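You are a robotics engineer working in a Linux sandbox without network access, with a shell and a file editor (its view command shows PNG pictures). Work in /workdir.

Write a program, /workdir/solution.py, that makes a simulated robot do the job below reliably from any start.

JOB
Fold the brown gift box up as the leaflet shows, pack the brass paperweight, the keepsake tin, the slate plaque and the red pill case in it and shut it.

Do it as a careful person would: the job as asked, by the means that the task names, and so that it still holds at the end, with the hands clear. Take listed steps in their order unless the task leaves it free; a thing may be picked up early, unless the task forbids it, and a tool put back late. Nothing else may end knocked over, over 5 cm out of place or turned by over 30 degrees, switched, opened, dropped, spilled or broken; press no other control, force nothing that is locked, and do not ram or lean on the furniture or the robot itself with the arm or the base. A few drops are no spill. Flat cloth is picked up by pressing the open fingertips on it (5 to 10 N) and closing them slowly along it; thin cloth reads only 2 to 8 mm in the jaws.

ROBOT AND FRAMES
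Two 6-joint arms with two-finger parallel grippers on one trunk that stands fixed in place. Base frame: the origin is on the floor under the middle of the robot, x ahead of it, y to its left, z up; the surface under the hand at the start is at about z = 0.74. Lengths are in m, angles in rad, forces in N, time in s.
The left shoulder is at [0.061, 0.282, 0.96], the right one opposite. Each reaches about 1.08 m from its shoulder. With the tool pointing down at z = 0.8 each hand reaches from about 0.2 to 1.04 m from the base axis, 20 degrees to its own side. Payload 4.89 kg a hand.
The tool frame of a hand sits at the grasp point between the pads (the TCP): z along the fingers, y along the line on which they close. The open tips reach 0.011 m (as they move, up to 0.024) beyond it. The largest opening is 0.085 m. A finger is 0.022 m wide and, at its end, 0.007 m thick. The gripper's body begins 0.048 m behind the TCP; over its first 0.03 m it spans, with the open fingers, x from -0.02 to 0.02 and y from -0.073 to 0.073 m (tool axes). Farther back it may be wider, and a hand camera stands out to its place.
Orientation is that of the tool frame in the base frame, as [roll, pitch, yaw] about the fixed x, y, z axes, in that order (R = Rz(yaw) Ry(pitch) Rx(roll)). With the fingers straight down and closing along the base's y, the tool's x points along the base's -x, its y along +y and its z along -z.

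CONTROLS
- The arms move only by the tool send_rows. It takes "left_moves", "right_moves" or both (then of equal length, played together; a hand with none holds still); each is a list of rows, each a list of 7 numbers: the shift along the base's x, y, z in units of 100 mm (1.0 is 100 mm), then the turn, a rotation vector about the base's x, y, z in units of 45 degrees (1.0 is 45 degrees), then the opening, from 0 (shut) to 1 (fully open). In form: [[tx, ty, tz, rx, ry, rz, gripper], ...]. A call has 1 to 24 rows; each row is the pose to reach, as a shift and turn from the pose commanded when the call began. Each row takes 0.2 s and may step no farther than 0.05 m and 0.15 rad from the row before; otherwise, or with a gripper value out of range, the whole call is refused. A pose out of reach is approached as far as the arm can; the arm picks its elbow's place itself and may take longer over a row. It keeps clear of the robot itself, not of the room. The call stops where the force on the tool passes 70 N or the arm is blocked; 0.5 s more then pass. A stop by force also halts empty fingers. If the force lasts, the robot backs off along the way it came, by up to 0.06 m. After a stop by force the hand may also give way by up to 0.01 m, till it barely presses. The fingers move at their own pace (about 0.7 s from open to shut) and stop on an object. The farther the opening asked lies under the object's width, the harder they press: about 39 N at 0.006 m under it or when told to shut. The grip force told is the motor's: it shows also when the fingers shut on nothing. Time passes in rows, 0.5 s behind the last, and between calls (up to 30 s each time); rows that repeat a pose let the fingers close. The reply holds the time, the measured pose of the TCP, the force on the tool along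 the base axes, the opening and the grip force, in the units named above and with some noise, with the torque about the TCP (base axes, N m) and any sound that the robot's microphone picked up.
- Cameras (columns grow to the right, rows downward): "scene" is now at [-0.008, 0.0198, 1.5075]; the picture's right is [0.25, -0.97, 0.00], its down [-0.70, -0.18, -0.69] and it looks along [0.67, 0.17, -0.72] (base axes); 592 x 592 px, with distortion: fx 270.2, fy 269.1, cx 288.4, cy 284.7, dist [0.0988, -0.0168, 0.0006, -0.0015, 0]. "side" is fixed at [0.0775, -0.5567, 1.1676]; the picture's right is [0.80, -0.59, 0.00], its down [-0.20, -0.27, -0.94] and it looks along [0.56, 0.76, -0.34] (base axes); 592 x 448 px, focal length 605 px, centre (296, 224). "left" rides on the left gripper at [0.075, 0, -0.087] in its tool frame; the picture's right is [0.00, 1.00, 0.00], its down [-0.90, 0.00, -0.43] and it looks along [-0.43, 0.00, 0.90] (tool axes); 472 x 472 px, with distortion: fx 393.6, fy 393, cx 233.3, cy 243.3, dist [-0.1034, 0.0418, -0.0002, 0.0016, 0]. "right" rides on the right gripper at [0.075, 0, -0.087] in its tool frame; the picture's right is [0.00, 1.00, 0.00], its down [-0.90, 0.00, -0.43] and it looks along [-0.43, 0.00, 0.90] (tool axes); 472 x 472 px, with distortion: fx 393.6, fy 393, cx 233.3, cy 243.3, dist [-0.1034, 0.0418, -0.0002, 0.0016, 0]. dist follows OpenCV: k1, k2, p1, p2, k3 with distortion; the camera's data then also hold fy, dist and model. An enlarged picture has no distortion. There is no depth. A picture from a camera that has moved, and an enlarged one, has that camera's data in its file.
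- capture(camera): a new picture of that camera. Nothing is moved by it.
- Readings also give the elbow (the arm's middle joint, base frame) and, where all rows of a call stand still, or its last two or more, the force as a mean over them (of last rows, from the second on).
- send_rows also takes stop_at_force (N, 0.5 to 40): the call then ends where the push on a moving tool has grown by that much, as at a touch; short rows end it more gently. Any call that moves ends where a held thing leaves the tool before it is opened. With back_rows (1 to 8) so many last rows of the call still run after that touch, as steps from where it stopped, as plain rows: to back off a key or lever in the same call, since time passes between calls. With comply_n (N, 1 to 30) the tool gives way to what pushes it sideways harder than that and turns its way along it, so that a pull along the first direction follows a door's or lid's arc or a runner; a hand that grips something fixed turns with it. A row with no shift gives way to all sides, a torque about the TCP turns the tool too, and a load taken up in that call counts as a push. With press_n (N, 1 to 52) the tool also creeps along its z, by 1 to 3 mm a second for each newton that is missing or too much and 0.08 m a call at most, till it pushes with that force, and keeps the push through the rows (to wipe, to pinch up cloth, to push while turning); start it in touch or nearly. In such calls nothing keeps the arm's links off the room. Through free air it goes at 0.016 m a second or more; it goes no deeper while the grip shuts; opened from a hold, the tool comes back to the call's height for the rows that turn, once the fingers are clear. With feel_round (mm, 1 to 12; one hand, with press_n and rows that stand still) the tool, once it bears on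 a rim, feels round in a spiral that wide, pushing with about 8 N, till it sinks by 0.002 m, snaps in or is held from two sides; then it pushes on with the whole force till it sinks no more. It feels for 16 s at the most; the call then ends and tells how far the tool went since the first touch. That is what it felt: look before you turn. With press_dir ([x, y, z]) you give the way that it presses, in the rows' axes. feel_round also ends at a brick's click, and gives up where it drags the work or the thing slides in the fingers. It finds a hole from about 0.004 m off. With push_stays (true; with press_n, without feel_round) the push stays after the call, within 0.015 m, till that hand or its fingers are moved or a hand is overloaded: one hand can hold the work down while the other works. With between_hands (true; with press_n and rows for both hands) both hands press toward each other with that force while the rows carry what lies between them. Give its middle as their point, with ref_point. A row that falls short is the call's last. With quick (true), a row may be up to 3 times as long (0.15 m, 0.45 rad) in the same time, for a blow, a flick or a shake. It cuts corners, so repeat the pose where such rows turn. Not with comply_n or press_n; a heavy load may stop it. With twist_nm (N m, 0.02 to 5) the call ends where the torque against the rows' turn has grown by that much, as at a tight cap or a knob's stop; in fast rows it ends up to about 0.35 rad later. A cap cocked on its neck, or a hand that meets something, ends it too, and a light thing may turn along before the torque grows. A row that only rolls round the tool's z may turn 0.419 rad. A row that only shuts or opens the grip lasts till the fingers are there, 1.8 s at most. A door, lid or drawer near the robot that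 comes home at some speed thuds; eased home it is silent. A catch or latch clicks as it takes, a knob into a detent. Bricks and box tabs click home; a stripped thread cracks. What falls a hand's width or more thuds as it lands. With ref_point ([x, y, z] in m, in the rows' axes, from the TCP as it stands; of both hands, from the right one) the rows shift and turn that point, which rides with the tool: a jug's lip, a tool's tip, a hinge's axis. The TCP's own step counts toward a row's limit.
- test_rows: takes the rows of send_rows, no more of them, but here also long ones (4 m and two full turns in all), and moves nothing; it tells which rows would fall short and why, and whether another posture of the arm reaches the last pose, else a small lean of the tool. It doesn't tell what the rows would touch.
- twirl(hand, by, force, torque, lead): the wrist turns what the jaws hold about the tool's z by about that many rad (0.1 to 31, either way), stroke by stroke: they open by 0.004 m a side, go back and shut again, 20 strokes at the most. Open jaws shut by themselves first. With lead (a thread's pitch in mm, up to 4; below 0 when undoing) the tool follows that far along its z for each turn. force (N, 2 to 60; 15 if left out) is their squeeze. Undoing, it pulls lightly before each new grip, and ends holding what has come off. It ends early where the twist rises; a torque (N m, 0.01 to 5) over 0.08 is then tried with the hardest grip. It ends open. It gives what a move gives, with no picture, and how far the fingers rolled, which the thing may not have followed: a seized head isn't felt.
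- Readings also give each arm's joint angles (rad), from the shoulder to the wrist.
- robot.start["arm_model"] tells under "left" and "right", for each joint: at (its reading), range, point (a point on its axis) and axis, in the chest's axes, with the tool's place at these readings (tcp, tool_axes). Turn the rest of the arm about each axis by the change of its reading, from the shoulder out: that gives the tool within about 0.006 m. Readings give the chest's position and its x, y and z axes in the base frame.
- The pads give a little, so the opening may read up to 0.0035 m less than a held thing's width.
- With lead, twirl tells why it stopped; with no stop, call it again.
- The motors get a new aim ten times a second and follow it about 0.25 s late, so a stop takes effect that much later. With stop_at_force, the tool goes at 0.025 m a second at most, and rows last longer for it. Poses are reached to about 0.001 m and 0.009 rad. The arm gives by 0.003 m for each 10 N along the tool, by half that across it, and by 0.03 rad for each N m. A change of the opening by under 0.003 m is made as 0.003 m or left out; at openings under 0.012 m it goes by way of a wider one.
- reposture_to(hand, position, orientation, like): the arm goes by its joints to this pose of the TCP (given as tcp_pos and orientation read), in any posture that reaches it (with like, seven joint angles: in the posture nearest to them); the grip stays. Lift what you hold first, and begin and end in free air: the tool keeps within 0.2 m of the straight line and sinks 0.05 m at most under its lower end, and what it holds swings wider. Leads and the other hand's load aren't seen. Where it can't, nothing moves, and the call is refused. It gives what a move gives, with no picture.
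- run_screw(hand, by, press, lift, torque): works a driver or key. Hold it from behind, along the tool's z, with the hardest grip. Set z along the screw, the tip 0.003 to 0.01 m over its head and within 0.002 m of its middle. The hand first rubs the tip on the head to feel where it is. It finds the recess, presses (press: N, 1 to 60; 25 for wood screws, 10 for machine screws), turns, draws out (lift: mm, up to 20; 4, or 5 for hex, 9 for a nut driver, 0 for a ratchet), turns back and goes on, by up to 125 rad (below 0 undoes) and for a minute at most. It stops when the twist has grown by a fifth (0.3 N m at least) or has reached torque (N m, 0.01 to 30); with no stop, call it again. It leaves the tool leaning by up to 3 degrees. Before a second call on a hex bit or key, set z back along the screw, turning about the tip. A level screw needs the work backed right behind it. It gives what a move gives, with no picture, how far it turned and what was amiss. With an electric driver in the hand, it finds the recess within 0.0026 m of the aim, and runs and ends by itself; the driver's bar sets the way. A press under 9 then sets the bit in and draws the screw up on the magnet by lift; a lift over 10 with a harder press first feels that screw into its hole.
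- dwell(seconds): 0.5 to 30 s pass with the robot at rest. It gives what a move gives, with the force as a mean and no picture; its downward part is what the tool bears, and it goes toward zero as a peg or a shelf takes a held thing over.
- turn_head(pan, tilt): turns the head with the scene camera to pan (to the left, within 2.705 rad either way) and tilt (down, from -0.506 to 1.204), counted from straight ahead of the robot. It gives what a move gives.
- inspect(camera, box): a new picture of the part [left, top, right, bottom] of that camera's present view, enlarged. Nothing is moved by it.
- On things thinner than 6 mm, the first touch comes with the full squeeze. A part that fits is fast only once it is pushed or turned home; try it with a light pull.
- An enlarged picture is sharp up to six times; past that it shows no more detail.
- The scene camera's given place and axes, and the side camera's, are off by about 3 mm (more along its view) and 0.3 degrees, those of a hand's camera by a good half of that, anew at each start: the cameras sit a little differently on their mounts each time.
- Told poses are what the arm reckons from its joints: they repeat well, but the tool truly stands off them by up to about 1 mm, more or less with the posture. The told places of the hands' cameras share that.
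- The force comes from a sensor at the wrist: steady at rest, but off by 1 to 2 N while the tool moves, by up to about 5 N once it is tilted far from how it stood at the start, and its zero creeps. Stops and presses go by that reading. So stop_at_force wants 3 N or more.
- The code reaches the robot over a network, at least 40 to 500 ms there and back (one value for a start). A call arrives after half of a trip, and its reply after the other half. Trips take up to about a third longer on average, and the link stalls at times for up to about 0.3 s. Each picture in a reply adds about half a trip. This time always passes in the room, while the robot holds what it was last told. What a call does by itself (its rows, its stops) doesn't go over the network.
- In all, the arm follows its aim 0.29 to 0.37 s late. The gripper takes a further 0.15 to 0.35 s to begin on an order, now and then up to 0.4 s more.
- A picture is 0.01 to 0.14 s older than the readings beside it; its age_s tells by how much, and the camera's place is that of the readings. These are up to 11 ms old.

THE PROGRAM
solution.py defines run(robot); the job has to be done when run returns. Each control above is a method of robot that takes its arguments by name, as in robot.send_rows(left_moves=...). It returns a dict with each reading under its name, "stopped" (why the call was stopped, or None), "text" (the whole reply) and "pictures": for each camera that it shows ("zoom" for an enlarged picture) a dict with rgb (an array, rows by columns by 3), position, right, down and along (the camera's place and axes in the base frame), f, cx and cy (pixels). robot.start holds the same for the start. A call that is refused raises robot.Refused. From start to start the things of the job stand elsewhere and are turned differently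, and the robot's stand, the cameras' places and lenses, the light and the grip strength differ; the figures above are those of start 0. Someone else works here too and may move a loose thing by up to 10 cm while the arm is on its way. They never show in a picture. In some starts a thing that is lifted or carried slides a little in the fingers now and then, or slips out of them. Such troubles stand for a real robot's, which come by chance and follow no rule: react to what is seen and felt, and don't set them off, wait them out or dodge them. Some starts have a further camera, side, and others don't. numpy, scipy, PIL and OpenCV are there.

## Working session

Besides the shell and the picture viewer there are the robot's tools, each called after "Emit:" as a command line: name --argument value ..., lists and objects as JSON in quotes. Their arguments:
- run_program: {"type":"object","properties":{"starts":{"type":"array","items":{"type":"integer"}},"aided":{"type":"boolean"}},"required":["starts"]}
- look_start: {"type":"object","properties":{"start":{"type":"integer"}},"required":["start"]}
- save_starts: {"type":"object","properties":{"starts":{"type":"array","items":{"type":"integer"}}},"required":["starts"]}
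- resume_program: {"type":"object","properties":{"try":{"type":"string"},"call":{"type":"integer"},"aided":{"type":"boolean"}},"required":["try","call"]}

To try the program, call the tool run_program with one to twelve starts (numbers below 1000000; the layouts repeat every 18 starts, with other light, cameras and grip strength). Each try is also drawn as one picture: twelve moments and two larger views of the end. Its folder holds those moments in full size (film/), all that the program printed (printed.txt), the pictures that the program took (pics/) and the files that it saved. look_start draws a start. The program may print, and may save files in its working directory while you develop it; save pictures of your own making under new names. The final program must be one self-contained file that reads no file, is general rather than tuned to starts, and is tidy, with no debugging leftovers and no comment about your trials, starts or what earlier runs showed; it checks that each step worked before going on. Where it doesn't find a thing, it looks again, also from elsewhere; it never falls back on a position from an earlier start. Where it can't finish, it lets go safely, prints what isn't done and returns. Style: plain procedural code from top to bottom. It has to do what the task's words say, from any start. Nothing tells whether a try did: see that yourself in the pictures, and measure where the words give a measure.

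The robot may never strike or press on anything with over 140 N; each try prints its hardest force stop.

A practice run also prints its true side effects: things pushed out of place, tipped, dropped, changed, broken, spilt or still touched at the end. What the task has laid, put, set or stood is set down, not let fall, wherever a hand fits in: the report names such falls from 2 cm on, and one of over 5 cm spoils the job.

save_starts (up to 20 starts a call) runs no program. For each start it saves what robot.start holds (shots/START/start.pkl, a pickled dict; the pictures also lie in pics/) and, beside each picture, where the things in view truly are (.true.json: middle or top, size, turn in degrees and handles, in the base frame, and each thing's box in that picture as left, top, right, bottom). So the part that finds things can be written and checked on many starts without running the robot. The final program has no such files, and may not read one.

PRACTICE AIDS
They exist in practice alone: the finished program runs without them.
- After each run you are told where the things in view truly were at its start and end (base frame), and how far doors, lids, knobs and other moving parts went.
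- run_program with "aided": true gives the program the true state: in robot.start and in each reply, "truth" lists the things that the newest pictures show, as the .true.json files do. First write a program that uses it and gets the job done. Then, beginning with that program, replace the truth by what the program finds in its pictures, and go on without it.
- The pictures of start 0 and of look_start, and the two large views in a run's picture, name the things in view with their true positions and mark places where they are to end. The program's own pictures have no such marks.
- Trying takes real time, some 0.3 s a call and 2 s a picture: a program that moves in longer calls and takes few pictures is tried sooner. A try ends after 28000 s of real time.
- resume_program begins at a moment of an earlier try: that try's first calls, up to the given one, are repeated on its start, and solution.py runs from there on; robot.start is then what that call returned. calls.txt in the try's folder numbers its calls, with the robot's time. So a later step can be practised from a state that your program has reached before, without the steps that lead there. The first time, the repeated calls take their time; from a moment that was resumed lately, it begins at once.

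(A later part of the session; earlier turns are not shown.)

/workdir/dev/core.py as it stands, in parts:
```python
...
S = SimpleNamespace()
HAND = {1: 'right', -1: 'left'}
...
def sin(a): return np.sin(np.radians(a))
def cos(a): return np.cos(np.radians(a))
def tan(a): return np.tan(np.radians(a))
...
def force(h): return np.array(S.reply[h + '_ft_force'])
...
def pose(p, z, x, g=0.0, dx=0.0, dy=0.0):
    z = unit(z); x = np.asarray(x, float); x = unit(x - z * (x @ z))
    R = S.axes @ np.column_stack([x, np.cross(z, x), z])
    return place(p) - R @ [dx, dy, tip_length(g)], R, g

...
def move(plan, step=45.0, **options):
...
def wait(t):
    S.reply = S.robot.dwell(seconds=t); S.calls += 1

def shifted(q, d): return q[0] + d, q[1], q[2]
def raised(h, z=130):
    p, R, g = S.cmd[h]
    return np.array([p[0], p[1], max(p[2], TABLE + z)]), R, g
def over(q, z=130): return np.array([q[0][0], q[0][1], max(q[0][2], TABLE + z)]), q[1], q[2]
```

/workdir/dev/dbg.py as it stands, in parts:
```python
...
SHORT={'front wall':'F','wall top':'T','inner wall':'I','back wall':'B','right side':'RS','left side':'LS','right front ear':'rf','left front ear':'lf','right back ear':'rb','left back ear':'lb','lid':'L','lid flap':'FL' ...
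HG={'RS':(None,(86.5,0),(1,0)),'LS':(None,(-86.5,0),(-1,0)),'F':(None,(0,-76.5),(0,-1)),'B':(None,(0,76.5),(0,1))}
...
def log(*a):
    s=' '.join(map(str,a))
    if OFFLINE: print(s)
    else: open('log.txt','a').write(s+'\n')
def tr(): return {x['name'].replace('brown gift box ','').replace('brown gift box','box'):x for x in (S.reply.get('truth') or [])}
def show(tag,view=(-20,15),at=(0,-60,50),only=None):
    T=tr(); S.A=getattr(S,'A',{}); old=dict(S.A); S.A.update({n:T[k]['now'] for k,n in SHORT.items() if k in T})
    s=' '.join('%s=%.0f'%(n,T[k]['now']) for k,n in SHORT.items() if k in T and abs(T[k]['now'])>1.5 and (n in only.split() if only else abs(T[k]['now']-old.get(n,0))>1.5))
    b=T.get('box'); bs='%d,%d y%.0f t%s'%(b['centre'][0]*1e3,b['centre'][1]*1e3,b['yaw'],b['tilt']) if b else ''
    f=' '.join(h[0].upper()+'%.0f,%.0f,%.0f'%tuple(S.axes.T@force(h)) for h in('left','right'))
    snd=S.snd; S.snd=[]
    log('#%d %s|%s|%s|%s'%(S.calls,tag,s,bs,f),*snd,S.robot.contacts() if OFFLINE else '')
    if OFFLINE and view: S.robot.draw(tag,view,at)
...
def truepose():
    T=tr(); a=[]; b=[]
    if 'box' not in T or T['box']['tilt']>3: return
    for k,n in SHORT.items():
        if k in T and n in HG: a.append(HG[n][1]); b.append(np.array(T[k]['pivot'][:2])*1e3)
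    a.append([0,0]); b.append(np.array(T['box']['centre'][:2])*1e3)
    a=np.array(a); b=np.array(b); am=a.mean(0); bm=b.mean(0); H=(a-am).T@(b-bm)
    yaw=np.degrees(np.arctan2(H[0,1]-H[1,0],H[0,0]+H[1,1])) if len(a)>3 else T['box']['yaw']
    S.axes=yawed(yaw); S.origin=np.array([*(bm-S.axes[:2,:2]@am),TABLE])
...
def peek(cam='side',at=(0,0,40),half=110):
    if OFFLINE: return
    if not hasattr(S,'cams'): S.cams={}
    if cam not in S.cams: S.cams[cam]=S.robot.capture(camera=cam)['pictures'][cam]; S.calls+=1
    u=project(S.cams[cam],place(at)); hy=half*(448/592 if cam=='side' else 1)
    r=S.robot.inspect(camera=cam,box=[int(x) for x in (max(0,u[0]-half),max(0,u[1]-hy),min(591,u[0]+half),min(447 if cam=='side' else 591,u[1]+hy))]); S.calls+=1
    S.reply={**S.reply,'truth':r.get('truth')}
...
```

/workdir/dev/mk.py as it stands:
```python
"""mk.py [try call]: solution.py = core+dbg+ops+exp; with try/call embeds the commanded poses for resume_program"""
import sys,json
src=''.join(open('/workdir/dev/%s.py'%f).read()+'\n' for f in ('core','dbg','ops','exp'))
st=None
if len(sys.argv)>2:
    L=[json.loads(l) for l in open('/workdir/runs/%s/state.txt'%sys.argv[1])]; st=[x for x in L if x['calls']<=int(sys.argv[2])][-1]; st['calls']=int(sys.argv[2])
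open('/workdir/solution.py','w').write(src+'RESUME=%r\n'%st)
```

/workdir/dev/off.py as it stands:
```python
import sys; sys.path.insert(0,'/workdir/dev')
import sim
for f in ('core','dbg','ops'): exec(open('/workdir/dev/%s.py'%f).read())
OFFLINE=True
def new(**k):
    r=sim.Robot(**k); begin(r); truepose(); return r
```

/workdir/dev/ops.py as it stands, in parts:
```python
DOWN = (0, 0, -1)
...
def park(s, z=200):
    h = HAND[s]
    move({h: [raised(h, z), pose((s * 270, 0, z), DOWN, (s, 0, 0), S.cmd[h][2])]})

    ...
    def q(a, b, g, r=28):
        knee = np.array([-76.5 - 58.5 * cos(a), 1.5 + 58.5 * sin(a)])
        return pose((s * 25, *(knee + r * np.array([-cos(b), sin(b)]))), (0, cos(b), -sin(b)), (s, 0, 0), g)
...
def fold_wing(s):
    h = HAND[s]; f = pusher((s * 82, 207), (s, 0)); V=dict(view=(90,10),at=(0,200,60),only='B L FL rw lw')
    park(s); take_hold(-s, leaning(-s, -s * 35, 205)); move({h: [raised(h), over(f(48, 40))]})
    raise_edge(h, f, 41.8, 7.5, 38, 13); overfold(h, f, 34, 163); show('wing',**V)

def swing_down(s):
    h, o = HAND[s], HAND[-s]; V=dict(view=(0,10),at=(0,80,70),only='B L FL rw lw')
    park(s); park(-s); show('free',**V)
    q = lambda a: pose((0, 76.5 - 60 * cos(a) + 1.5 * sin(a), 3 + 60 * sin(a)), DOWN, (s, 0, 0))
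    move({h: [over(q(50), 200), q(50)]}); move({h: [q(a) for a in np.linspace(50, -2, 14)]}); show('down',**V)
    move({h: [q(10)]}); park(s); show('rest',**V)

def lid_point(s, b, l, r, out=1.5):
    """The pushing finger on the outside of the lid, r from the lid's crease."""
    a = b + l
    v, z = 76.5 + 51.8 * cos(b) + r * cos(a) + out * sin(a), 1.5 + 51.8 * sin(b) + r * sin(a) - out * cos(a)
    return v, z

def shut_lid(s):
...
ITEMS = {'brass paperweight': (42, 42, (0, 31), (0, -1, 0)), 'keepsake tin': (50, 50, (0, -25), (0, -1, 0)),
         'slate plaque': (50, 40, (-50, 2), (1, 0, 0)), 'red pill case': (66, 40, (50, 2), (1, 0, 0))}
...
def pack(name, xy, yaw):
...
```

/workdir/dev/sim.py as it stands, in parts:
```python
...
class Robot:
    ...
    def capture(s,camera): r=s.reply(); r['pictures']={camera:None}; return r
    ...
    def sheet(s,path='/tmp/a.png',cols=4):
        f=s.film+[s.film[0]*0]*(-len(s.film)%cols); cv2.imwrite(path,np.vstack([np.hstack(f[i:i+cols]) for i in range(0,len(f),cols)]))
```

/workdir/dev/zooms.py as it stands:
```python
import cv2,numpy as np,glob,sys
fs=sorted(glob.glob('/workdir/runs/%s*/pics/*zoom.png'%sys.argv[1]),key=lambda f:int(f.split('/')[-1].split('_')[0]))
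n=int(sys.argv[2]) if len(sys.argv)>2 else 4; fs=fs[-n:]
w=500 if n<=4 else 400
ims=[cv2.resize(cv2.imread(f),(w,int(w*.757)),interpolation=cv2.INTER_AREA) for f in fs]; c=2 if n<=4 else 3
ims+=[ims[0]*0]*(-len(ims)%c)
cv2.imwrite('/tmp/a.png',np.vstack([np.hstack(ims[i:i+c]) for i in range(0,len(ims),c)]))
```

Emit:
resume_program --try "027_start2" --call 162 --aided true

```text
start 2: the program ran to its end; ended at 534 s after 76 calls; force stops 0; side effects: gift tin was dropped, not set down; keepsake tin was let fall 8 cm into its place; picture: runs/029_start2/film.png
truly, at the start (base frame, m): brown gift box middle [0.534, 0.083, 0.741], turned -95.0 degrees; brass paperweight middle [0.603, -0.203, 0.748], turned 76.0 degrees; brown gift box inside top [0.536, 0.082, 0.743], turned -95.0 degrees; keepsake tin middle [0.497, -0.188, 0.749], turned -98.0 degrees; slate plaque middle [0.695, -0.197, 0.748], turned -159.0 degrees; red pill case middle [0.77, -0.308, 0.748], turned -66.0 degrees; brown gift box left back ear middle [0.644, 0.186, 0.741], turned to 0.0 degrees (shut 90.0, open 0.0); brown gift box left lid wing middle [0.744, 0.167, 0.741], turned to 0.0 degrees (shut 90.0, open 0.0); brown gift box back wall middle [0.636, 0.074, 0.741], turned to -0.0 degrees (shut 90.0, open 0.0); brown gift box lid middle [0.732, 0.066, 0.741], turned to 0.0 degrees (shut 90.0, open 0.0); blue column middle [0.598, -0.51, 0.767], turned -90.0 degrees; brown gift box left side middle [0.543, 0.194, 0.741], turned to -0.0 degrees (shut 90.0, open 0.0); brown gift box lid flap middle [0.825, 0.059, 0.741], turned to 0.0 degrees (shut 90.0, open 0.0); gold star middle [0.488, -0.53, 0.77], turned -90.0 degrees; brown gift box right lid wing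 middle [0.727, -0.035, 0.741], turned to 0.0 degrees (shut 90.0, open 0.0); brown gift box right back ear middle [0.626, -0.037, 0.741], turned to 0.0 degrees (shut 90.0, open 0.0)
truly, at the end (base frame, m): brown gift box middle [0.465, 0.052, 0.741], turned -88.0 degrees; brass paperweight middle [0.496, 0.052, 0.751], turned 77.0 degrees; brown gift box inside top [0.467, 0.052, 0.743], turned -88.0 degrees; keepsake tin middle [0.497, -0.144, 0.749], turned -101.0 degrees; slate plaque middle [0.467, 0.1, 0.751], turned -180.0 degrees; red pill case middle [0.467, 0.001, 0.751], turned 0.0 degrees; brown gift box lid flap middle [0.531, 0.053, 0.913], turned to 102.3 degrees (shut 90.0, open 0.0); brown gift box right lid wing middle [0.545, -0.026, 0.85], turned to 96.4 degrees (shut 90.0, open 0.0); brown gift box lid middle [0.563, 0.054, 0.851], turned to 50.9 degrees (shut 90.0, open 0.0); brown gift box wall top middle [0.392, 0.05, 0.793], turned to 86.3 degrees (shut 90.0, open 0.0); brown gift box inner wall middle [0.395, 0.05, 0.768], turned to 92.9 degrees (shut 90.0, open 0.0); brown gift box front wall middle [0.388, 0.049, 0.767], turned to 89.4 degrees (shut 90.0, open 0.0); brown gift box right front ear middle [0.393, -0.008, 0.767], turned to 89.6 degrees (shut 90.0, open 0.0); brown gift box left lid wing middle [0.561, 0.156, 0.854], turned to -4.5 degrees (shut 90.0, open 0.0); brown gift box right side middle [0.468, -0.035, 0.767], turned to 89.8 degrees (shut 90.0, open 0.0); brown gift box left side middle [0.463, 0.138, 0.767], turned to 89.1 degrees (shut 90.0, open 0.0)
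truly, parts that move: brown gift box left back ear turns from 90 (shut) to 0 (open) degrees: 0 at the start, 0 to 90 on the way, 90 at the end; brown gift box left lid wing turns from 90 (shut) to 0 (open) degrees: 0 at the start, -4.9 to 6.2 on the way, -4.5 at the end; brown gift box back wall turns from 90 (shut) to 0 (open) degrees: -0 at the start, -0 to 90.5 on the way, 89.9 at the end; brown gift box lid turns from 90 (shut) to 0 (open) degrees: 0 at the start, -1.1 to 90 on the way, 50.9 at the end; brown gift box left side turns from 90 (shut) to 0 (open) degrees: -0 at the start, -0 to 89.3 on the way, 89.1 at the end; brown gift box lid flap turns from 90 (shut) to 0 (open) degrees: 0 at the start, 0 to 103.2 on the way, 102.3 at the end; brown gift box right lid wing turns from 90 (shut) to 0 (open) degrees: 0 at the start, 0 to 96.6 on the way, 96.4 at the end; brown gift box right back ear turns from 90 (shut) to 0 (open) degrees: 0 at the start, 0 to 90 on the way, 90 at the end
```

```bash
cd /workdir && cat runs/029_start2/log.txt; python3 dev/zooms.py 029 9
```

```text
#171 first|T=88 B=32 RS=90 LS=89 rb=85 lb=84 FL=103 rw=97 lw=4|478,50 y-89 t32|L0,1,0 R1,-2,24 
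#172 rest||478,50 y-89 t32|L-0,1,2 R1,-2,24 
#175 over|lw=4|478,50 y-89 t32|L-0,1,1 R1,-2,24 
#176 wing|B=32 FL=103 rw=96 lw=4|478,50 y-89 t32|L0,1,0 R1,-2,23 
#178 free|B=32 rw=96 lw=4|478,50 y-89 t32|L0,1,0 R-0,-0,-0 
#180 down|B=34 rw=96|465,50 y-89 t0|L-0,-0,4 R-0,-0,0 
#182 rest|B=34 rw=96 lw=4|465,50 y-89 t0|L-0,0,0 R-0,-0,-0 
brass paperweight gap 41.7
weight [-0.6  0.2 -2.5]
#187 down||465,50 y-89 t0|L1,0,0 R0,-0,-1 
#189 packed||465,50 y-89 t0|L1,0,0 R0,-0,-1 
keepsake tin gap 48.800000000000004
  !! 192 stopped in row 4 (right hand): the held thing left the tool; the commanded pose is now the measured one 
weight [-0.8 -0.6 -0.7]
#194 down||465,50 y-89 t0|L0,1,0 R-0,0,0 
#196 packed||465,50 y-89 t0|L0,1,0 R0,-0,-1 
slate plaque gap 49.9
weight [-0.3  0.2 -1.6]
#201 down||465,52 y-88 t0|L0,0,0 R0,-0,0 
#203 packed||465,52 y-88 t0|L0,1,-0 R-0,-0,-1 
red pill case gap 65.9
weight [-0.4 -0.2 -1. ]
#208 down||465,52 y-88 t0|L0,1,0 R0,0,0 
#210 packed||465,52 y-88 t0|L0,1,0 R-0,-0,-0 
213 [('brass paperweight', array([-2., 31., 11.])), ('keepsake tin', array([194.,  28.,   9.])), ('slate plaque', array([-50.,   3.,  11.])), ('red pill case', array([49.,  1., 11.]))]
#216 up|L=6 FL=103 rw=96 lw=4|465,51 y-88 t0|L-1,-2,-2 R0,0,-0 
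#218 lid|L=19 FL=103 rw=96 lw=4|465,51 y-88 t0|L-1,-3,-2 R-1,1,-0 
#219 lid|L=43 FL=103 rw=96 lw=4|465,51 y-88 t0|L-1,-3,-1 R1,1,0 
#222 left|B=90 L=42 FL=103 rw=96 lw=4|465,52 y-88 t0|L-1,-2,-2 R-0,1,0 
#223 lid|B=90 L=52 FL=103 rw=96 lw=4|465,52 y-88 t0|L-1,-2,-2 R-0,1,1 
#224 lid|B=90 L=63 FL=103 rw=96 lw=4|465,52 y-88 t0|L-1,-2,-2 R-1,1,1 
#225 lid|B=90 L=70 FL=103 rw=96 lw=4|465,52 y-88 t0|L-1,-2,-2 R-0,1,1 
#227 lid|B=90 L=78 FL=102 rw=96 lw=3|465,52 y-88 t0|L-1,-2,-2 R0,1,1 
#228 lid|B=90 L=84 FL=102 rw=96|465,52 y-88 t0|L-0,-2,-2 R1,1,2 
#230 lid|B=90 L=88 FL=102 rw=96|465,52 y-88 t0|L-1,-2,-2 R0,0,4 
#231 lid|B=90 L=90 FL=102 rw=96|465,52 y-88 t0|L-1,-2,-2 R4,-3,20 
#234 off|B=90 L=82 FL=102 rw=96 lw=-5|465,52 y-88 t0|L-1,-2,-2 R-0,0,0 
#236 shut|L=51 FL=102 rw=96 lw=-4|465,52 y-88 t0|L-1,-2,-2 R-0,0,-0 
#238 end|L=51 FL=102 rw=96 lw=-4|465,52 y-88 t0|L-1,-2,-2 R0,0,-1 
```

View /tmp/a.png

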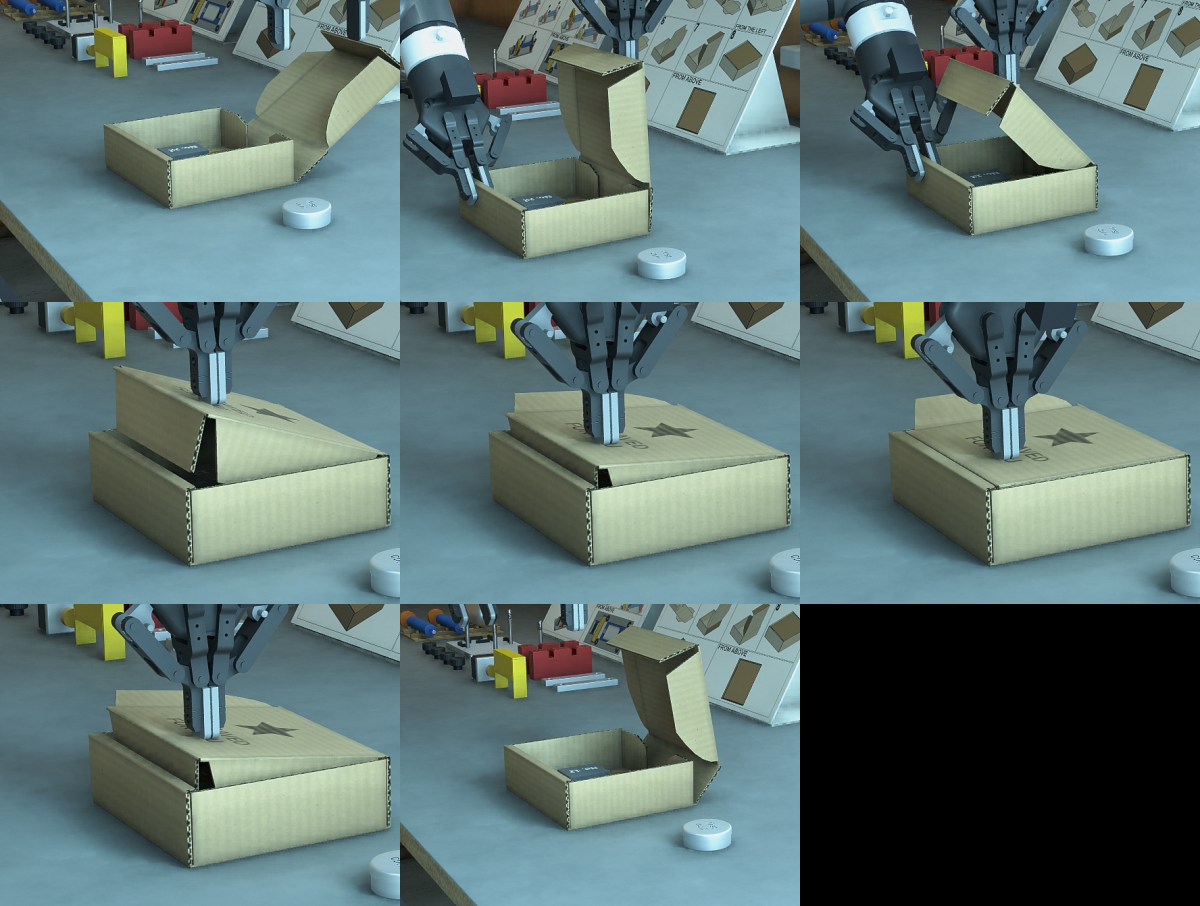

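```bash
cd /workdir
python3 - <<'E'
s=open('/workdir/dev/dbg.py').read()
s=s.replace("""    if 'box' not in T or T['box']['tilt']>3: return
    for k,n in SHORT.items():
        if k in T and n in HG: a.append(HG[n][1]); b.append(np.array(T[k]['pivot'][:2])*1e3)
    a.append([0,0]); b.append(np.array(T['box']['centre'][:2])*1e3)
""","""    if 'box' not in T: return
    G={n:HG[n][1] for n in HG} if T['box']['tilt']<=3 else dict(B=(0,76.5),L=(0,128.3),FL=(0,270),rw=(82,199),lw=(-82,199))
    for k,n in SHORT.items():
        if k in T and n in G: a.append(G[n]); b.append(np.array(T[k]['pivot'][:2])*1e3)
    if T['box']['tilt']<=3: a.append([0,0]); b.append(np.array(T['box']['centre'][:2])*1e3)
""")
open('/workdir/dev/dbg.py','w').write(s)
E
cat > dev/exp.py <<'E'
def items():
    S.reply=S.robot.capture(camera='scene'); S.calls+=1; it={n:(np.array(t['centre'][:2])*1e3,t['yaw']) for n,t in tr().items() if n in ITEMS}; wait(.5); truepose(); log(it); return it
def main():
    items(); log(S.origin)
    fold_wing(-1); swing_down(-1)
    for n in list(ITEMS)+list(ITEMS):
        it=items()
        if n in it and np.linalg.norm(it[n][0]-S.origin[:2])>90: pack(n,*it[n]); park(1)
    peek(at=(0,0,30)); log(S.calls,[(n,(S.axes.T@(np.array(t['centre'])*1e3-S.origin)).round()) for n,t in tr().items() if n in ITEMS])
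    shut_lid(1); wait(10); peek(at=(0,0,50)); show('end',only='B L FL rw lw')
E
python3 dev/mk.py 027_start2 162
```

```text
(no output)
```

Emit:
resume_program --try "027_start2" --call 162 --aided true

```text
start 2: the program ran to its end; ended at 594 s after 112 calls; force stops 0; side effects: none; picture: runs/030_start2/film.png
truly, at the start (base frame, m): brown gift box middle [0.534, 0.083, 0.741], turned -95.0 degrees; brass paperweight middle [0.603, -0.203, 0.748], turned 76.0 degrees; brown gift box inside top [0.536, 0.082, 0.743], turned -95.0 degrees; keepsake tin middle [0.497, -0.188, 0.749], turned -98.0 degrees; slate plaque middle [0.695, -0.197, 0.748], turned -159.0 degrees; red pill case middle [0.77, -0.308, 0.748], turned -66.0 degrees; brown gift box left back ear middle [0.644, 0.186, 0.741], turned to 0.0 degrees (shut 90.0, open 0.0); brown gift box left lid wing middle [0.744, 0.167, 0.741], turned to 0.0 degrees (shut 90.0, open 0.0); brown gift box back wall middle [0.636, 0.074, 0.741], turned to -0.0 degrees (shut 90.0, open 0.0); brown gift box lid middle [0.732, 0.066, 0.741], turned to 0.0 degrees (shut 90.0, open 0.0); blue column middle [0.598, -0.51, 0.767], turned -90.0 degrees; brown gift box left side middle [0.543, 0.194, 0.741], turned to -0.0 degrees (shut 90.0, open 0.0); brown gift box lid flap middle [0.825, 0.059, 0.741], turned to 0.0 degrees (shut 90.0, open 0.0); gold star middle [0.488, -0.53, 0.77], turned -90.0 degrees; brown gift box right lid wing middle [0.727, -0.035, 0.741], turned to 0.0 degrees (shut 90.0, open 0.0); brown gift box right back ear middle [0.626, -0.037, 0.741], turned to 0.0 degrees (shut 90.0, open 0.0)
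truly, at the end (base frame, m): brown gift box middle [0.465, 0.051, 0.741], turned -88.0 degrees; brass paperweight middle [0.496, 0.05, 0.751], turned 77.0 degrees; brown gift box inside top [0.467, 0.051, 0.743], turned -88.0 degrees; keepsake tin middle [0.432, 0.054, 0.752], turned -97.0 degrees; slate plaque middle [0.465, 0.101, 0.751], turned -178.0 degrees; red pill case middle [0.469, 0.0, 0.751], turned 2.0 degrees; brown gift box lid flap middle [0.528, 0.053, 0.913], turned to 100.5 degrees (shut 90.0, open 0.0); brown gift box right lid wing middle [0.545, -0.026, 0.85], turned to 96.5 degrees (shut 90.0, open 0.0); brown gift box lid middle [0.561, 0.055, 0.85], turned to 51.8 degrees (shut 90.0, open 0.0); brown gift box wall top middle [0.391, 0.048, 0.793], turned to 86.2 degrees (shut 90.0, open 0.0); brown gift box inner wall middle [0.395, 0.048, 0.768], turned to 93.0 degrees (shut 90.0, open 0.0); brown gift box front wall middle [0.388, 0.047, 0.767], turned to 89.4 degrees (shut 90.0, open 0.0); brown gift box right front ear middle [0.394, -0.01, 0.767], turned to 89.6 degrees (shut 90.0, open 0.0); brown gift box left lid wing middle [0.558, 0.156, 0.854], turned to -4.7 degrees (shut 90.0, open 0.0); brown gift box right side middle [0.469, -0.036, 0.767], turned to 89.8 degrees (shut 90.0, open 0.0); brown gift box left side middle [0.461, 0.138, 0.767], turned to 89.1 degrees (shut 90.0, open 0.0)
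truly, parts that move: brown gift box left back ear turns from 90 (shut) to 0 (open) degrees: 0 at the start, 0 to 90 on the way, 90 at the end; brown gift box left lid wing turns from 90 (shut) to 0 (open) degrees: 0 at the start, -5 to 6.2 on the way, -4.7 at the end; brown gift box back wall turns from 90 (shut) to 0 (open) degrees: -0 at the start, -0 to 90.5 on the way, 89.5 at the end; brown gift box lid turns from 90 (shut) to 0 (open) degrees: 0 at the start, -1.1 to 90.3 on the way, 51.8 at the end; brown gift box left side turns from 90 (shut) to 0 (open) degrees: -0 at the start, -0 to 89.3 on the way, 89.1 at the end; brown gift box lid flap turns from 90 (shut) to 0 (open) degrees: 0 at the start, 0 to 103.7 on the way, 100.5 at the end; brown gift box right lid wing turns from 90 (shut) to 0 (open) degrees: 0 at the start, 0 to 96.6 on the way, 96.5 at the end; brown gift box right back ear turns from 90 (shut) to 0 (open) degrees: 0 at the start, 0 to 90 on the way, 86.9 at the end
```

```bash
cd /workdir && cut -c1-220 runs/030_start2/log.txt | head -50; python3 - <<'E'
import json
L=[json.loads(l) for l in open('/workdir/runs/030_start2/state.txt')]
for x in L[:12]: print(x['calls'],[round(a) for a in x['origin']],{h:[round(a) for a in q[0]] for h,q in x['cmd'].items()})
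E
```

```text
{'brass paperweight': (array([ 603., -203.]), 76.0), 'keepsake tin': (array([ 497., -188.]), -98.0), 'slate plaque': (array([ 695., -197.]), -159.0), 'red pill case': (array([ 770., -308.]), -66.0)}
[467.4  48.8 740. ]
#171 first|T=88 B=32 RS=90 LS=89 rb=85 lb=84 FL=103 rw=97 lw=4|478,49 y-87 t32|L0,0,0 R1,-2,24 
#172 rest||478,49 y-87 t32|L-0,0,2 R1,-2,24 
#175 over|lw=4|478,49 y-87 t32|L-0,0,0 R1,-2,23 
#176 wing|B=32 FL=103 rw=96 lw=4|478,49 y-87 t32|L0,1,0 R1,-2,24 
#178 free|B=32 rw=96 lw=4|478,49 y-87 t32|L1,0,0 R-0,-0,-0 
#180 down|B=34 rw=96|466,49 y-87 t0|L-0,1,3 R-0,0,-0 
#182 rest|B=34 rw=96 lw=4|466,49 y-87 t0|L0,0,0 R-0,-0,-0 
{'brass paperweight': (array([ 603., -203.]), 76.0), 'keepsake tin': (array([ 497., -188.]), -98.0), 'slate plaque': (array([ 695., -197.]), -159.0), 'red pill case': (array([ 770., -308.]), -66.0)}
brass paperweight gap 41.7
weight [ 0.3  0.1 -2.4]
#189 down||466,49 y-87 t0|L0,1,-0 R0,-1,0 
#191 packed||466,49 y-87 t0|L0,0,0 R-0,1,-0 
{'brass paperweight': (array([496.,  49.]), 78.0), 'keepsake tin': (array([ 497., -188.]), -98.0), 'slate plaque': (array([ 695., -197.]), -159.0), 'red pill case': (array([ 770., -308.]), -66.0)}
keepsake tin gap 48.800000000000004
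weight [-0.2  0.1 -0.8]
#199 down||466,49 y-87 t0|L0,0,0 R0,0,0 
#201 packed||466,49 y-87 t0|L0,0,0 R0,0,-0 
{'brass paperweight': (array([496.,  49.]), 78.0), 'keepsake tin': (array([441.,  47.]), -97.0), 'slate plaque': (array([ 695., -197.]), -159.0), 'red pill case': (array([ 770., -308.]), -66.0)}
slate plaque gap 49.9
weight [-0.3 -0.3 -1. ]
  !! 208 stopped in row 5 (right hand): the held thing left the tool; the commanded pose is now the measured one 
#209 down||465,49 y-87 t0|L0,0,0 R-1,-0,1 
#211 packed||465,49 y-87 t0|L0,0,0 R0,0,-1 
{'brass paperweight': (array([496.,  49.]), 78.0), 'keepsake tin': (array([432.,  52.]), -96.0), 'slate plaque': (array([ 650., -131.]), -170.0), 'red pill case': (array([ 770., -308.]), -66.0)}
red pill case gap 65.9
  !! 217 stopped in row 4 (right hand): the held thing left the tool; the commanded pose is now the measured one 
weight [-0.5 -0.3 -0.6]
#219 down||465,49 y-87 t0|L0,0,0 R-0,-0,0 
#221 packed||465,49 y-87 t0|L0,0,0 R0,-1,-0 
{'brass paperweight': (array([496.,  49.]), 78.0), 'keepsake tin': (array([432.,  52.]), -96.0), 'slate plaque': (array([ 650., -131.]), -170.0), 'red pill case': (array([ 771., -317.]), -58.0)}
{'brass paperweight': (array([496.,  49.]), 78.0), 'keepsake tin': (array([432.,  52.]), -96.0), 'slate plaque': (array([ 650., -131.]), -170.0), 'red pill case': (array([ 771., -317.]), -58.0)}
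{'brass paperweight': (array([496.,  49.]), 78.0), 'keepsake tin': (array([432.,  52.]), -96.0), 'slate plaque': (array([ 650., -131.]), -170.0), 'red pill case': (array([ 771., -317.]), -58.0)}
slate plaque gap 49.9
weight [-0.4 -0.1 -1.6]
#233 down||465,50 y-86 t0|L0,0,0 R0,0,-0 
#235 packed||465,50 y-86 t0|L0,0,0 R-0,0,-0 
{'brass paperweight': (array([496.,  50.]), 78.0), 'keepsake tin': (array([432.,  52.]), -95.0), 'slate plaque': (array([464., 100.]), -177.0), 'red pill case': (array([ 771., -317.]), -58.0)}
red pill case gap 65.9
weight [ 0.2  0.1 -1.3]
#243 down||465,50 y-86 t0|L0,0,0 R-0,-0,0 
#245 packed||465,50 y-86 t0|L0,0,0 R-0,0,-0 
248 [('brass paperweight', array([ 2., 31., 11.])), ('keepsake tin', array([ -4., -33.,  12.])), ('slate plaque', array([-50.,   2.,  11.]))]
#251 up|L=6 FL=103 rw=96 lw=4|465,50 y-87 t0|L-1,-2,-2 R-0,1,0 
#253 lid|L=19 FL=103 rw=96 lw=4|465,50 y-86 t0|L-1,-3,-2 R-0,2,0 
#254 lid|L=42 FL=103 rw=96 lw=4|465,50 y-87 t0|L-2,-3,-2 R-0,1,0 
#257 left|B=90 L=42 FL=103 rw=96 lw=4|465,51 y-88 t0|L-1,-1,-2 R-0,1,0 
#258 lid|B=90 L=52 FL=103 rw=96 lw=4|465,51 y-88 t0|L-1,-2,-2 R0,1,1 
#259 lid|B=90 L=63 FL=103 rw=96 lw=4|465,51 y-88 t0|L-1,-2,-2 R-1,0,1 
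165 [467, 49, 740] {'right': [470, -210, 964], 'left': [470, 319, 964]}
166 [467, 49, 740] {'right': [672, 12, 776], 'left': [470, 319, 964]}
167 [467, 49, 740] {'right': [669, 12, 757], 'left': [470, 319, 964]}
168 [467, 49, 740] {'right': [669, 12, 757], 'left': [676, 188, 870]}
169 [467, 49, 740] {'right': [669, 12, 757], 'left': [676, 185, 764]}
170 [467, 49, 740] {'right': [669, 12, 757], 'left': [675, 174, 764]}
171 [467, 49, 740] {'right': [669, 12, 757], 'left': [675, 166, 790]}
172 [467, 49, 740] {'right': [669, 12, 757], 'left': [676, 188, 766]}
173 [467, 49, 740] {'right': [669, 12, 757], 'left': [675, 137, 800]}
174 [467, 49, 740] {'right': [669, 12, 757], 'left': [675, 107, 776]}
176 [467, 49, 740] {'right': [669, 12, 757], 'left': [675, 172, 828]}
177 [467, 49, 740] {'right': [669, 12, 757], 'left': [470, 319, 964]}
```

```bash
cd /workdir
sed -i 's/park(s); take_hold(-s, leaning(-s, -s \* 35, 205)); move/park(s); take_hold(-s, leaning(-s, -s * 35, 205)); truepose(); move/' dev/ops.py
cat > dev/exp.py <<'E'
def items():
    S.reply=S.robot.capture(camera='scene'); S.calls+=1; it={n:(np.array(t['centre'][:2])*1e3,t['yaw']) for n,t in tr().items() if n in ITEMS}; wait(.5); truepose(); return it
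def main():
    items()
    fold_wing(-1); swing_down(-1)
    if S.A['lw']<80: return
    for n in ['brass paperweight','keepsake tin']*2:
        it=items()
        if n in it and np.linalg.norm(it[n][0]-S.origin[:2])>90: pack(n,*it[n]); park(1)
    shut_lid(1); wait(10); peek(at=(0,0,50)); show('end',only='B L FL rw lw')
E
python3 dev/mk.py 027_start2 162
```

```text
(no output)
```

Emit:
resume_program --try "027_start2" --call 162 --aided true

```text
start 2: the program ran to its end; ended at 516 s after 71 calls; force stops 0; side effects: none; picture: runs/031_start2/film.png
truly, at the start (base frame, m): brown gift box middle [0.534, 0.083, 0.741], turned -95.0 degrees; brass paperweight middle [0.603, -0.203, 0.748], turned 76.0 degrees; brown gift box inside top [0.536, 0.082, 0.743], turned -95.0 degrees; keepsake tin middle [0.497, -0.188, 0.749], turned -98.0 degrees; slate plaque middle [0.695, -0.197, 0.748], turned -159.0 degrees; red pill case middle [0.77, -0.308, 0.748], turned -66.0 degrees; brown gift box left back ear middle [0.644, 0.186, 0.741], turned to 0.0 degrees (shut 90.0, open 0.0); brown gift box left lid wing middle [0.744, 0.167, 0.741], turned to 0.0 degrees (shut 90.0, open 0.0); brown gift box back wall middle [0.636, 0.074, 0.741], turned to -0.0 degrees (shut 90.0, open 0.0); brown gift box lid middle [0.732, 0.066, 0.741], turned to 0.0 degrees (shut 90.0, open 0.0); blue column middle [0.598, -0.51, 0.767], turned -90.0 degrees; brown gift box left side middle [0.543, 0.194, 0.741], turned to -0.0 degrees (shut 90.0, open 0.0); brown gift box lid flap middle [0.825, 0.059, 0.741], turned to 0.0 degrees (shut 90.0, open 0.0); gold star middle [0.488, -0.53, 0.77], turned -90.0 degrees; brown gift box right lid wing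 middle [0.727, -0.035, 0.741], turned to 0.0 degrees (shut 90.0, open 0.0); brown gift box right back ear middle [0.626, -0.037, 0.741], turned to 0.0 degrees (shut 90.0, open 0.0)
truly, at the end (base frame, m): brown gift box middle [0.468, 0.047, 0.741], turned -89.0 degrees; brass paperweight middle [0.499, 0.047, 0.751], turned 77.0 degrees; brown gift box inside top [0.47, 0.047, 0.743], turned -89.0 degrees; keepsake tin middle [0.444, 0.046, 0.752], turned -97.0 degrees; slate plaque middle [0.695, -0.197, 0.748], turned -159.0 degrees; red pill case middle [0.77, -0.308, 0.748], turned -66.0 degrees; brown gift box lid flap middle [0.525, 0.048, 0.91], turned to 102.4 degrees (shut 90.0, open 0.0); brown gift box right lid wing middle [0.543, -0.032, 0.849], turned to 96.5 degrees (shut 90.0, open 0.0); brown gift box lid middle [0.561, 0.048, 0.85], turned to 53.8 degrees (shut 90.0, open 0.0); brown gift box wall top middle [0.395, 0.045, 0.793], turned to 86.1 degrees (shut 90.0, open 0.0); brown gift box left lid wing middle [0.54, 0.128, 0.849], turned to 95.8 degrees (shut 90.0, open 0.0); brown gift box inner wall middle [0.399, 0.045, 0.768], turned to 93.1 degrees (shut 90.0, open 0.0); brown gift box front wall middle [0.392, 0.045, 0.767], turned to 89.4 degrees (shut 90.0, open 0.0); brown gift box right front ear middle [0.396, -0.012, 0.767], turned to 89.6 degrees (shut 90.0, open 0.0); brown gift box right side middle [0.47, -0.04, 0.767], turned to 89.8 degrees (shut 90.0, open 0.0); brown gift box left side middle [0.467, 0.133, 0.767], turned to 89.6 degrees (shut 90.0, open 0.0)
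truly, parts that move: brown gift box left back ear turns from 90 (shut) to 0 (open) degrees: 0 at the start, 0 to 90 on the way, 90 at the end; brown gift box left lid wing turns from 90 (shut) to 0 (open) degrees: 0 at the start, 0 to 161.6 on the way, 95.8 at the end; brown gift box back wall turns from 90 (shut) to 0 (open) degrees: -0 at the start, -0 to 90.5 on the way, 90.5 at the end; brown gift box lid turns from 90 (shut) to 0 (open) degrees: 0 at the start, -1 to 92.8 on the way, 53.8 at the end; brown gift box left side turns from 90 (shut) to 0 (open) degrees: -0 at the start, -0 to 89.6 on the way, 89.6 at the end; brown gift box lid flap turns from 90 (shut) to 0 (open) degrees: 0 at the start, 0 to 103.2 on the way, 102.4 at the end; brown gift box right lid wing turns from 90 (shut) to 0 (open) degrees: 0 at the start, 0 to 96.6 on the way, 96.5 at the end; brown gift box right back ear turns from 90 (shut) to 0 (open) degrees: 0 at the start, 0 to 90 on the way, 90 at the end
```

```bash
cd /workdir && cut -c1-220 runs/031_start2/log.txt | tail -18; python3 dev/zooms.py 031 6
```

```text
weight [-0.1 -0.1 -0.9]
#199 down||468,47 y-88 t0|L1,0,0 R0,0,1 
#201 packed||468,47 y-88 t0|L1,1,0 R0,-0,-1 
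#209 up|L=6 FL=103 rw=96 lw=96|468,47 y-89 t0|L-1,-3,-2 R0,0,0 
#212 lid|L=19 FL=103 rw=96 lw=96|468,47 y-89 t0|L-1,-3,-1 R-0,1,0 
#213 lid|L=42 FL=103 rw=96 lw=104|468,47 y-89 t0|L-0,-3,-1 R-1,2,0 
#216 left|B=90 L=42 FL=103 rw=96 lw=96|468,47 y-89 t0|L-1,-2,-2 R-0,1,0 
#217 lid|B=90 L=52 FL=103 rw=96 lw=96|468,47 y-89 t0|L-1,-2,-2 R0,1,0 
#218 lid|B=90 L=63 FL=103 rw=96 lw=96|468,47 y-89 t0|L-1,-2,-2 R-0,1,1 
#219 lid|B=90 L=70 FL=103 rw=96 lw=96|468,47 y-89 t0|L-1,-2,-2 R0,0,1 
#221 lid|B=90 L=78 FL=102 rw=96 lw=96|468,47 y-89 t0|L-1,-2,-2 R-0,1,1 
#222 lid|B=90 L=84 FL=102 rw=96 lw=96|468,47 y-89 t0|L-1,-2,-2 R-0,1,0 
#224 lid|L=89 FL=102 rw=96 lw=96|468,47 y-89 t0|L-1,-2,-2 R0,-1,1 
#225 lid|L=92 FL=102 rw=96 lw=96|468,47 y-89 t0|L-1,-2,-2 R-0,0,1 
#226 lid|L=93 FL=102 rw=96 lw=96|468,47 y-89 t0|L-1,-2,-2 R2,-2,12 
#229 off|L=84 FL=102 rw=96 lw=96|468,47 y-89 t0|L-1,-2,-2 R-0,0,0 
#231 shut|L=54 FL=102 rw=96 lw=96|468,47 y-89 t0|L-1,-1,-2 R-0,-0,-0 
#233 end|L=54 FL=102 rw=96 lw=96|468,47 y-89 t0|L-1,-2,-2 R0,0,-0 
```

View /tmp/a.png

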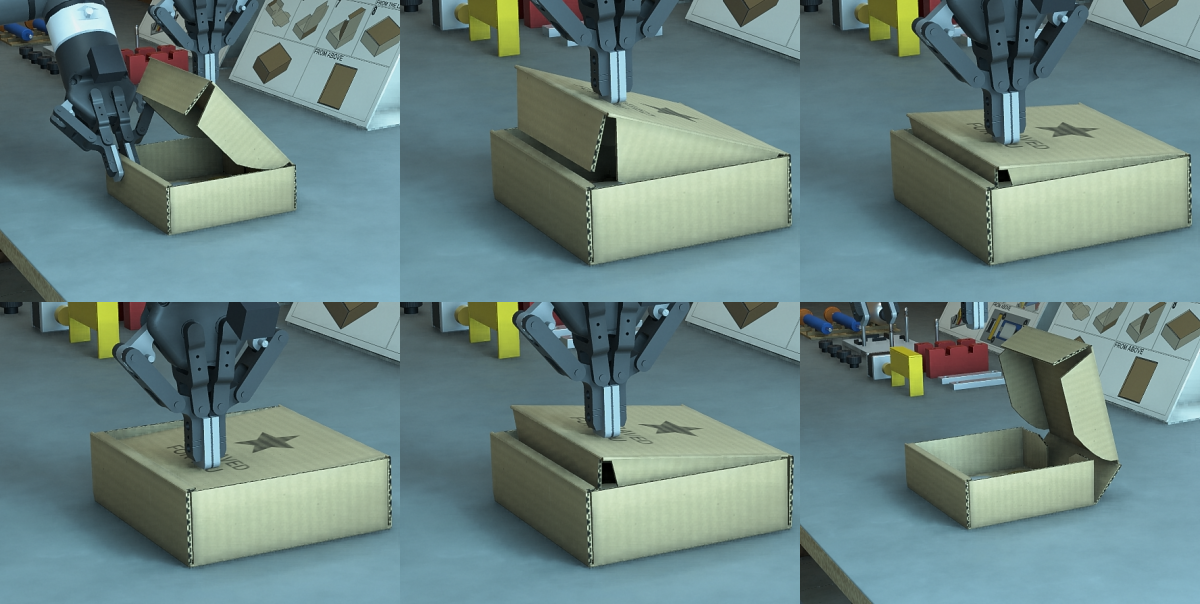

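```bash
cd /workdir
cat >> dev/ops.py <<'E'

def unfold_flap(s, goal):
    h = HAND[s]; V=dict(view=(0,10),at=(0,200,60),only='FL')
    f = lambda v, z=28: pose((s * 30, v, z), DOWN, (s, 0, 0))
    move({h: [raised(h), over(f(238)), f(238)]})
    for a in range(70, 0, -10):
        move({h: [f(270 + 28 / tan(max(a,35)) - 13, 28 if a>=35 else 34*sin(a))]}); wait(2); show('out',**V); move({h: [f(238)]}); show('rest',**V)
        if S.A['FL'] < goal: break

def shut2(s):
    h, o = HAND[s], HAND[-s]; V=dict(view=(0,10),at=(0,0,90),only='B L FL rw lw')
    truepose(); f = lambda v, z: pose((s * 20, v + 9, z), DOWN, (s, 0, 0))
    q = lambda g, r=0: pose((-s * (35 + r * sin(40)), -73.2, 33 + r * cos(40)), (s * sin(40), 0, -cos(40)), (-s, 0, 0), g)
    move({o: [over(q(36, 50)), q(36, 50), q(36)], h: [f(285, 180)]}); move({o: [q(0)], h: [f(285, 25)]})
    edge = lambda b: (lid_point(s, b, 0, 142)[0], lid_point(s, b, 0, 142)[1] - 22)
    move({h: [f(*edge(b)) for b in np.linspace(14, 90, 9)]+[f(*lid_point(s, 90, x, 120)) for x in (5,13,20,28,35)]}); show('up',**V)
    move({o: [q(26)]}); move({o: [q(26, 60)]})
    k = lambda r: pose((-s * 30, -66.5 - r, 57 + r), (s*.25, tan(28), -1), (0, -1, 0), dx=-11)
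    move({o: [k(40), k(0)]}); show('funnel', **V)
    for l in (45,55,62,68,74,80):
        move({h: [f(*lid_point(s, 90, l, 120))]}); show('lid',**V)
        if l in (68,): peek(at=(0,-30,50),half=70)
    move({o: [k(60)]})
    for l in (86,90,93,96):
        move({h: [f(*lid_point(s, 90, l, 120))]}); show('lid',**V)
        if force(h)[2] > 20: break
    wait(8); peek(at=(0,-30,50),half=70); move({h: [f(-42, 70)]}); show('off',**V); peek(at=(0,-30,50),half=70); move({h: [f(-42, 200)]}); show('shut',**V)
E
cat > /tmp/t.py <<'E'
exec(open('/workdir/dev/off.py').read())
r=new(c=(.465,.05),yaw=-np.pi/2,latch=True,pre=dict(B=55,FL=130,rw=160,lw=160),items={'w':((.465,.05,.752),(.03,.03,.008),.35)})
park(1); park(-1)
shut2(1)
r.sheet(cols=5)
E
time python3 /tmp/t.py | cut -c1-200
```

```text
#5 up|B=90 L=34 FL=78 rw=96 lw=96|463,49 y-90 t0|L-0,-3,0 R0,2,1 box-w:3 B-rb:4 B-lb:4 F-f.l0:40 I-f.l0:36 L-f.r1:2
#8 funnel|B=90 L=35 FL=78 rw=96 lw=96|464,49 y-90 t0|L-0,-5,8 R0,2,1 box-w:3 F-rf:3 B-rb:2 F-lf:3 B-lb:2 T-f.l0:10 L-f.r1:2
#9 lid|B=90 L=44 FL=78 rw=96 lw=96|464,49 y-91 t0|L-0,-5,9 R-0,2,1 box-w:3 F-rf:3 B-rb:2 F-lf:3 B-lb:2 T-f.l0:10 L-f.r1:2
#10 lid|B=90 L=54 FL=78 rw=96 lw=96|464,49 y-91 t0|L-0,-5,9 R-0,1,1 box-w:3 F-rf:3 B-rb:1 F-lf:3 B-lb:2 T-f.l0:10 L-f.r1:2
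#11 lid|B=90 L=61 FL=78 rw=96 lw=96|464,49 y-91 t0|L-0,-5,9 R-0,1,1 box-w:3 F-rf:3 B-rb:1 F-lf:3 B-lb:1 T-f.l0:10 L-f.r1:1
#12 lid|B=89 L=66 FL=77 rw=96 lw=96|464,49 y-91 t0|L-0,-6,8 R-0,6,12 box-w:3 T-f.l0:14 L-f.r0:13 FL-f.l1:2 FL-f.l0:6
#13 lid|B=83 L=76 FL=60 rw=96 lw=96|464,49 y-91 t0|L-0,-19,1 R-0,19,24 box-w:3 T-f.l0:16 L-f.r0:29 FL-f.l1:3 FL-f.l0:22
#14 lid|B=83 L=86 FL=14 rw=96 lw=96|481,38 y-98 t0|L-4,-9,-5 R2,7,8 box-w:3 rb-rw:1 lb-lw:1 L-f.r0:9 FL-f.l1:11 ARM 54
#16 lid|B=88 L=87 FL=41 rw=96 lw=96|481,38 y-98 t0|L0,0,0 R-0,-2,9 box-w:3 F-rf:2 F-lf:2 FL-T:6 L-f.r0:8
#17 lid|B=88 L=90 FL=17 rw=96 lw=96|481,38 y-98 t0|L0,0,0 R-0,-1,16 box-w:3 F-rf:1 F-lf:1 FL-T:13 L-f.r0:16
#18 lid|B=87 L=92 rw=96 lw=96|481,38 y-98 t0|L0,0,0 R-0,1,24 box-w:3 FL-T:20 L-f.r0:24
#20 off|B=88 L=85 FL=52 rw=96 lw=96|481,38 y-98 t0|L0,0,0 R0,-1,4 box-w:3 F-rf:2 F-lf:2 F-FL:3 L-f.r0:3
#21 shut|B=56 L=59 FL=74 rw=96 lw=96|481,38 y-98 t0|L0,0,0 R0,0,0 box-w:3
real	0m7.388s
user	0m6.876s
sys	0m0.186s
```

```bash
cd /workdir && python3 - <<'E'
s=open('/workdir/dev/ops.py').read()
a=s.index("    k = lambda r: pose((-s * 30, -66.5"); b=s.index("    for l in (86,90,93,96):")
s=s[:a]+'''    def k(l, fl, r=30):
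        v, z = lid_point(s, 90, l, 141.7, 0); a = 90 + l + fl
        return pose((-s * 30, v + r * cos(a) + 1.5 * sin(a), max(67, z + r * sin(a))), (s*.15, tan(24), -1), (0, -1, 0), dx=-11)
    move({o: [shifted(k(55, 60), S.axes @ [0, -25, 20])], h: [f(*lid_point(s, 90, x, 120)) for x in (45, 55)]}); move({o: [k(55, 80), k(55, 105)]}); show('funnel', **V)
    for l in (62,68,73,78):
        move({h: [f(*lid_point(s, 90, l, 120))], o: [k(l, 105)]}); show('lid',**V)
        if l in (68,): peek(at=(0,-30,50),half=70)
    move({o: [shifted(k(78, 105), S.axes @ [0, -40, 40])]})
'''+s[b:]
open('/workdir/dev/ops.py','w').write(s)
E
time python3 /tmp/t.py | cut -c1-200
```

```text
#5 up|B=90 L=34 FL=78 rw=96 lw=96|463,49 y-90 t0|L-0,-3,0 R0,2,1 box-w:3 B-rb:4 B-lb:4 F-f.l0:40 I-f.l0:36 L-f.r1:2
#9 funnel|B=87 L=57 FL=110 rw=96 lw=96|460,44 y-88 t0|L-1,-2,1 R-0,2,1 box-w:3 L-f.r1:1 FL-f.l0:2 NEAR 34 ARM 44
#10 lid|B=86 L=65 FL=109 rw=96 lw=96|460,44 y-88 t0|L-0,-2,1 R0,1,1 box-w:3 L-f.r0:1 FL-f.l0:2 NEAR 31 ARM 43
#11 lid|B=86 L=71 FL=108 rw=96 lw=96|460,44 y-88 t0|L0,-2,0 R0,2,1 box-w:3 L-f.r0:2 FL-f.l0:2 NEAR 31 ARM 42
#12 lid|B=86 L=76 FL=108 rw=96 lw=96|460,44 y-88 t0|L0,-2,-1 R0,2,3 box-w:3 L-f.r0:3 FL-f.l0:2 NEAR 29 ARM 41
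#13 lid|B=86 L=81 FL=102 rw=96 lw=96|462,43 y-90 t0|L-0,-3,-2 R-0,3,3 box-w:3 L-f.r0:4 FL-f.l0:3 NEAR 24 ARM 36
#15 lid|B=87 L=89 FL=88 rw=96 lw=96|462,43 y-90 t0|L0,0,0 R-0,0,1 box-w:3 FL-I:1 L-f.r0:1 ARM 49
#16 lid|B=87 L=93 FL=85 rw=96 lw=96|462,43 y-90 t0|L0,0,0 R-0,0,1 box-w:3 L-f.r0:1
#17 lid|B=87 L=96 FL=83 rw=96 lw=96|462,43 y-90 t0|L0,0,0 R-0,-0,2 box-w:3 L-f.r0:2
#18 lid|B=86 L=97 FL=82 rw=96 lw=96|462,43 y-90 t0|L0,0,0 R-0,1,18 FL-box:12 box-w:3 L-f.r0:18
#20 off|B=84 L=88 FL=87 rw=96 lw=96|462,43 y-90 t0|L0,0,0 R-0,0,1 box-w:3 rb-rw:1 lb-lw:1 FL-I:1 L-f.r0:1
#21 shut|B=56 L=62 FL=83 rw=96 lw=96|462,43 y-90 t0|L0,0,0 R0,0,0 box-w:3
real	0m7.133s
user	0m7.157s
sys	0m0.068s
```

```bash
cd /workdir && cat > dev/exp.py <<'E'
def items():
    S.reply=S.robot.capture(camera='scene'); S.calls+=1; it={n:(np.array(t['centre'][:2])*1e3,t['yaw']) for n,t in tr().items() if n in ITEMS}; wait(.5); truepose(); return it
def main():
    items()
    fold_wing(-1); unfold_flap(-1, 86); swing_down(-1)
    if S.A['lw']<80: return
    for n in ['brass paperweight','keepsake tin']*2:
        it=items()
        if n in it and np.linalg.norm(it[n][0]-S.origin[:2])>90: pack(n,*it[n]); park(1)
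    shut2(1); wait(10); peek(at=(0,0,50)); show('end',only='B L FL rw lw')
E
python3 dev/mk.py 027_start2 162
```

```text
(no output)
```

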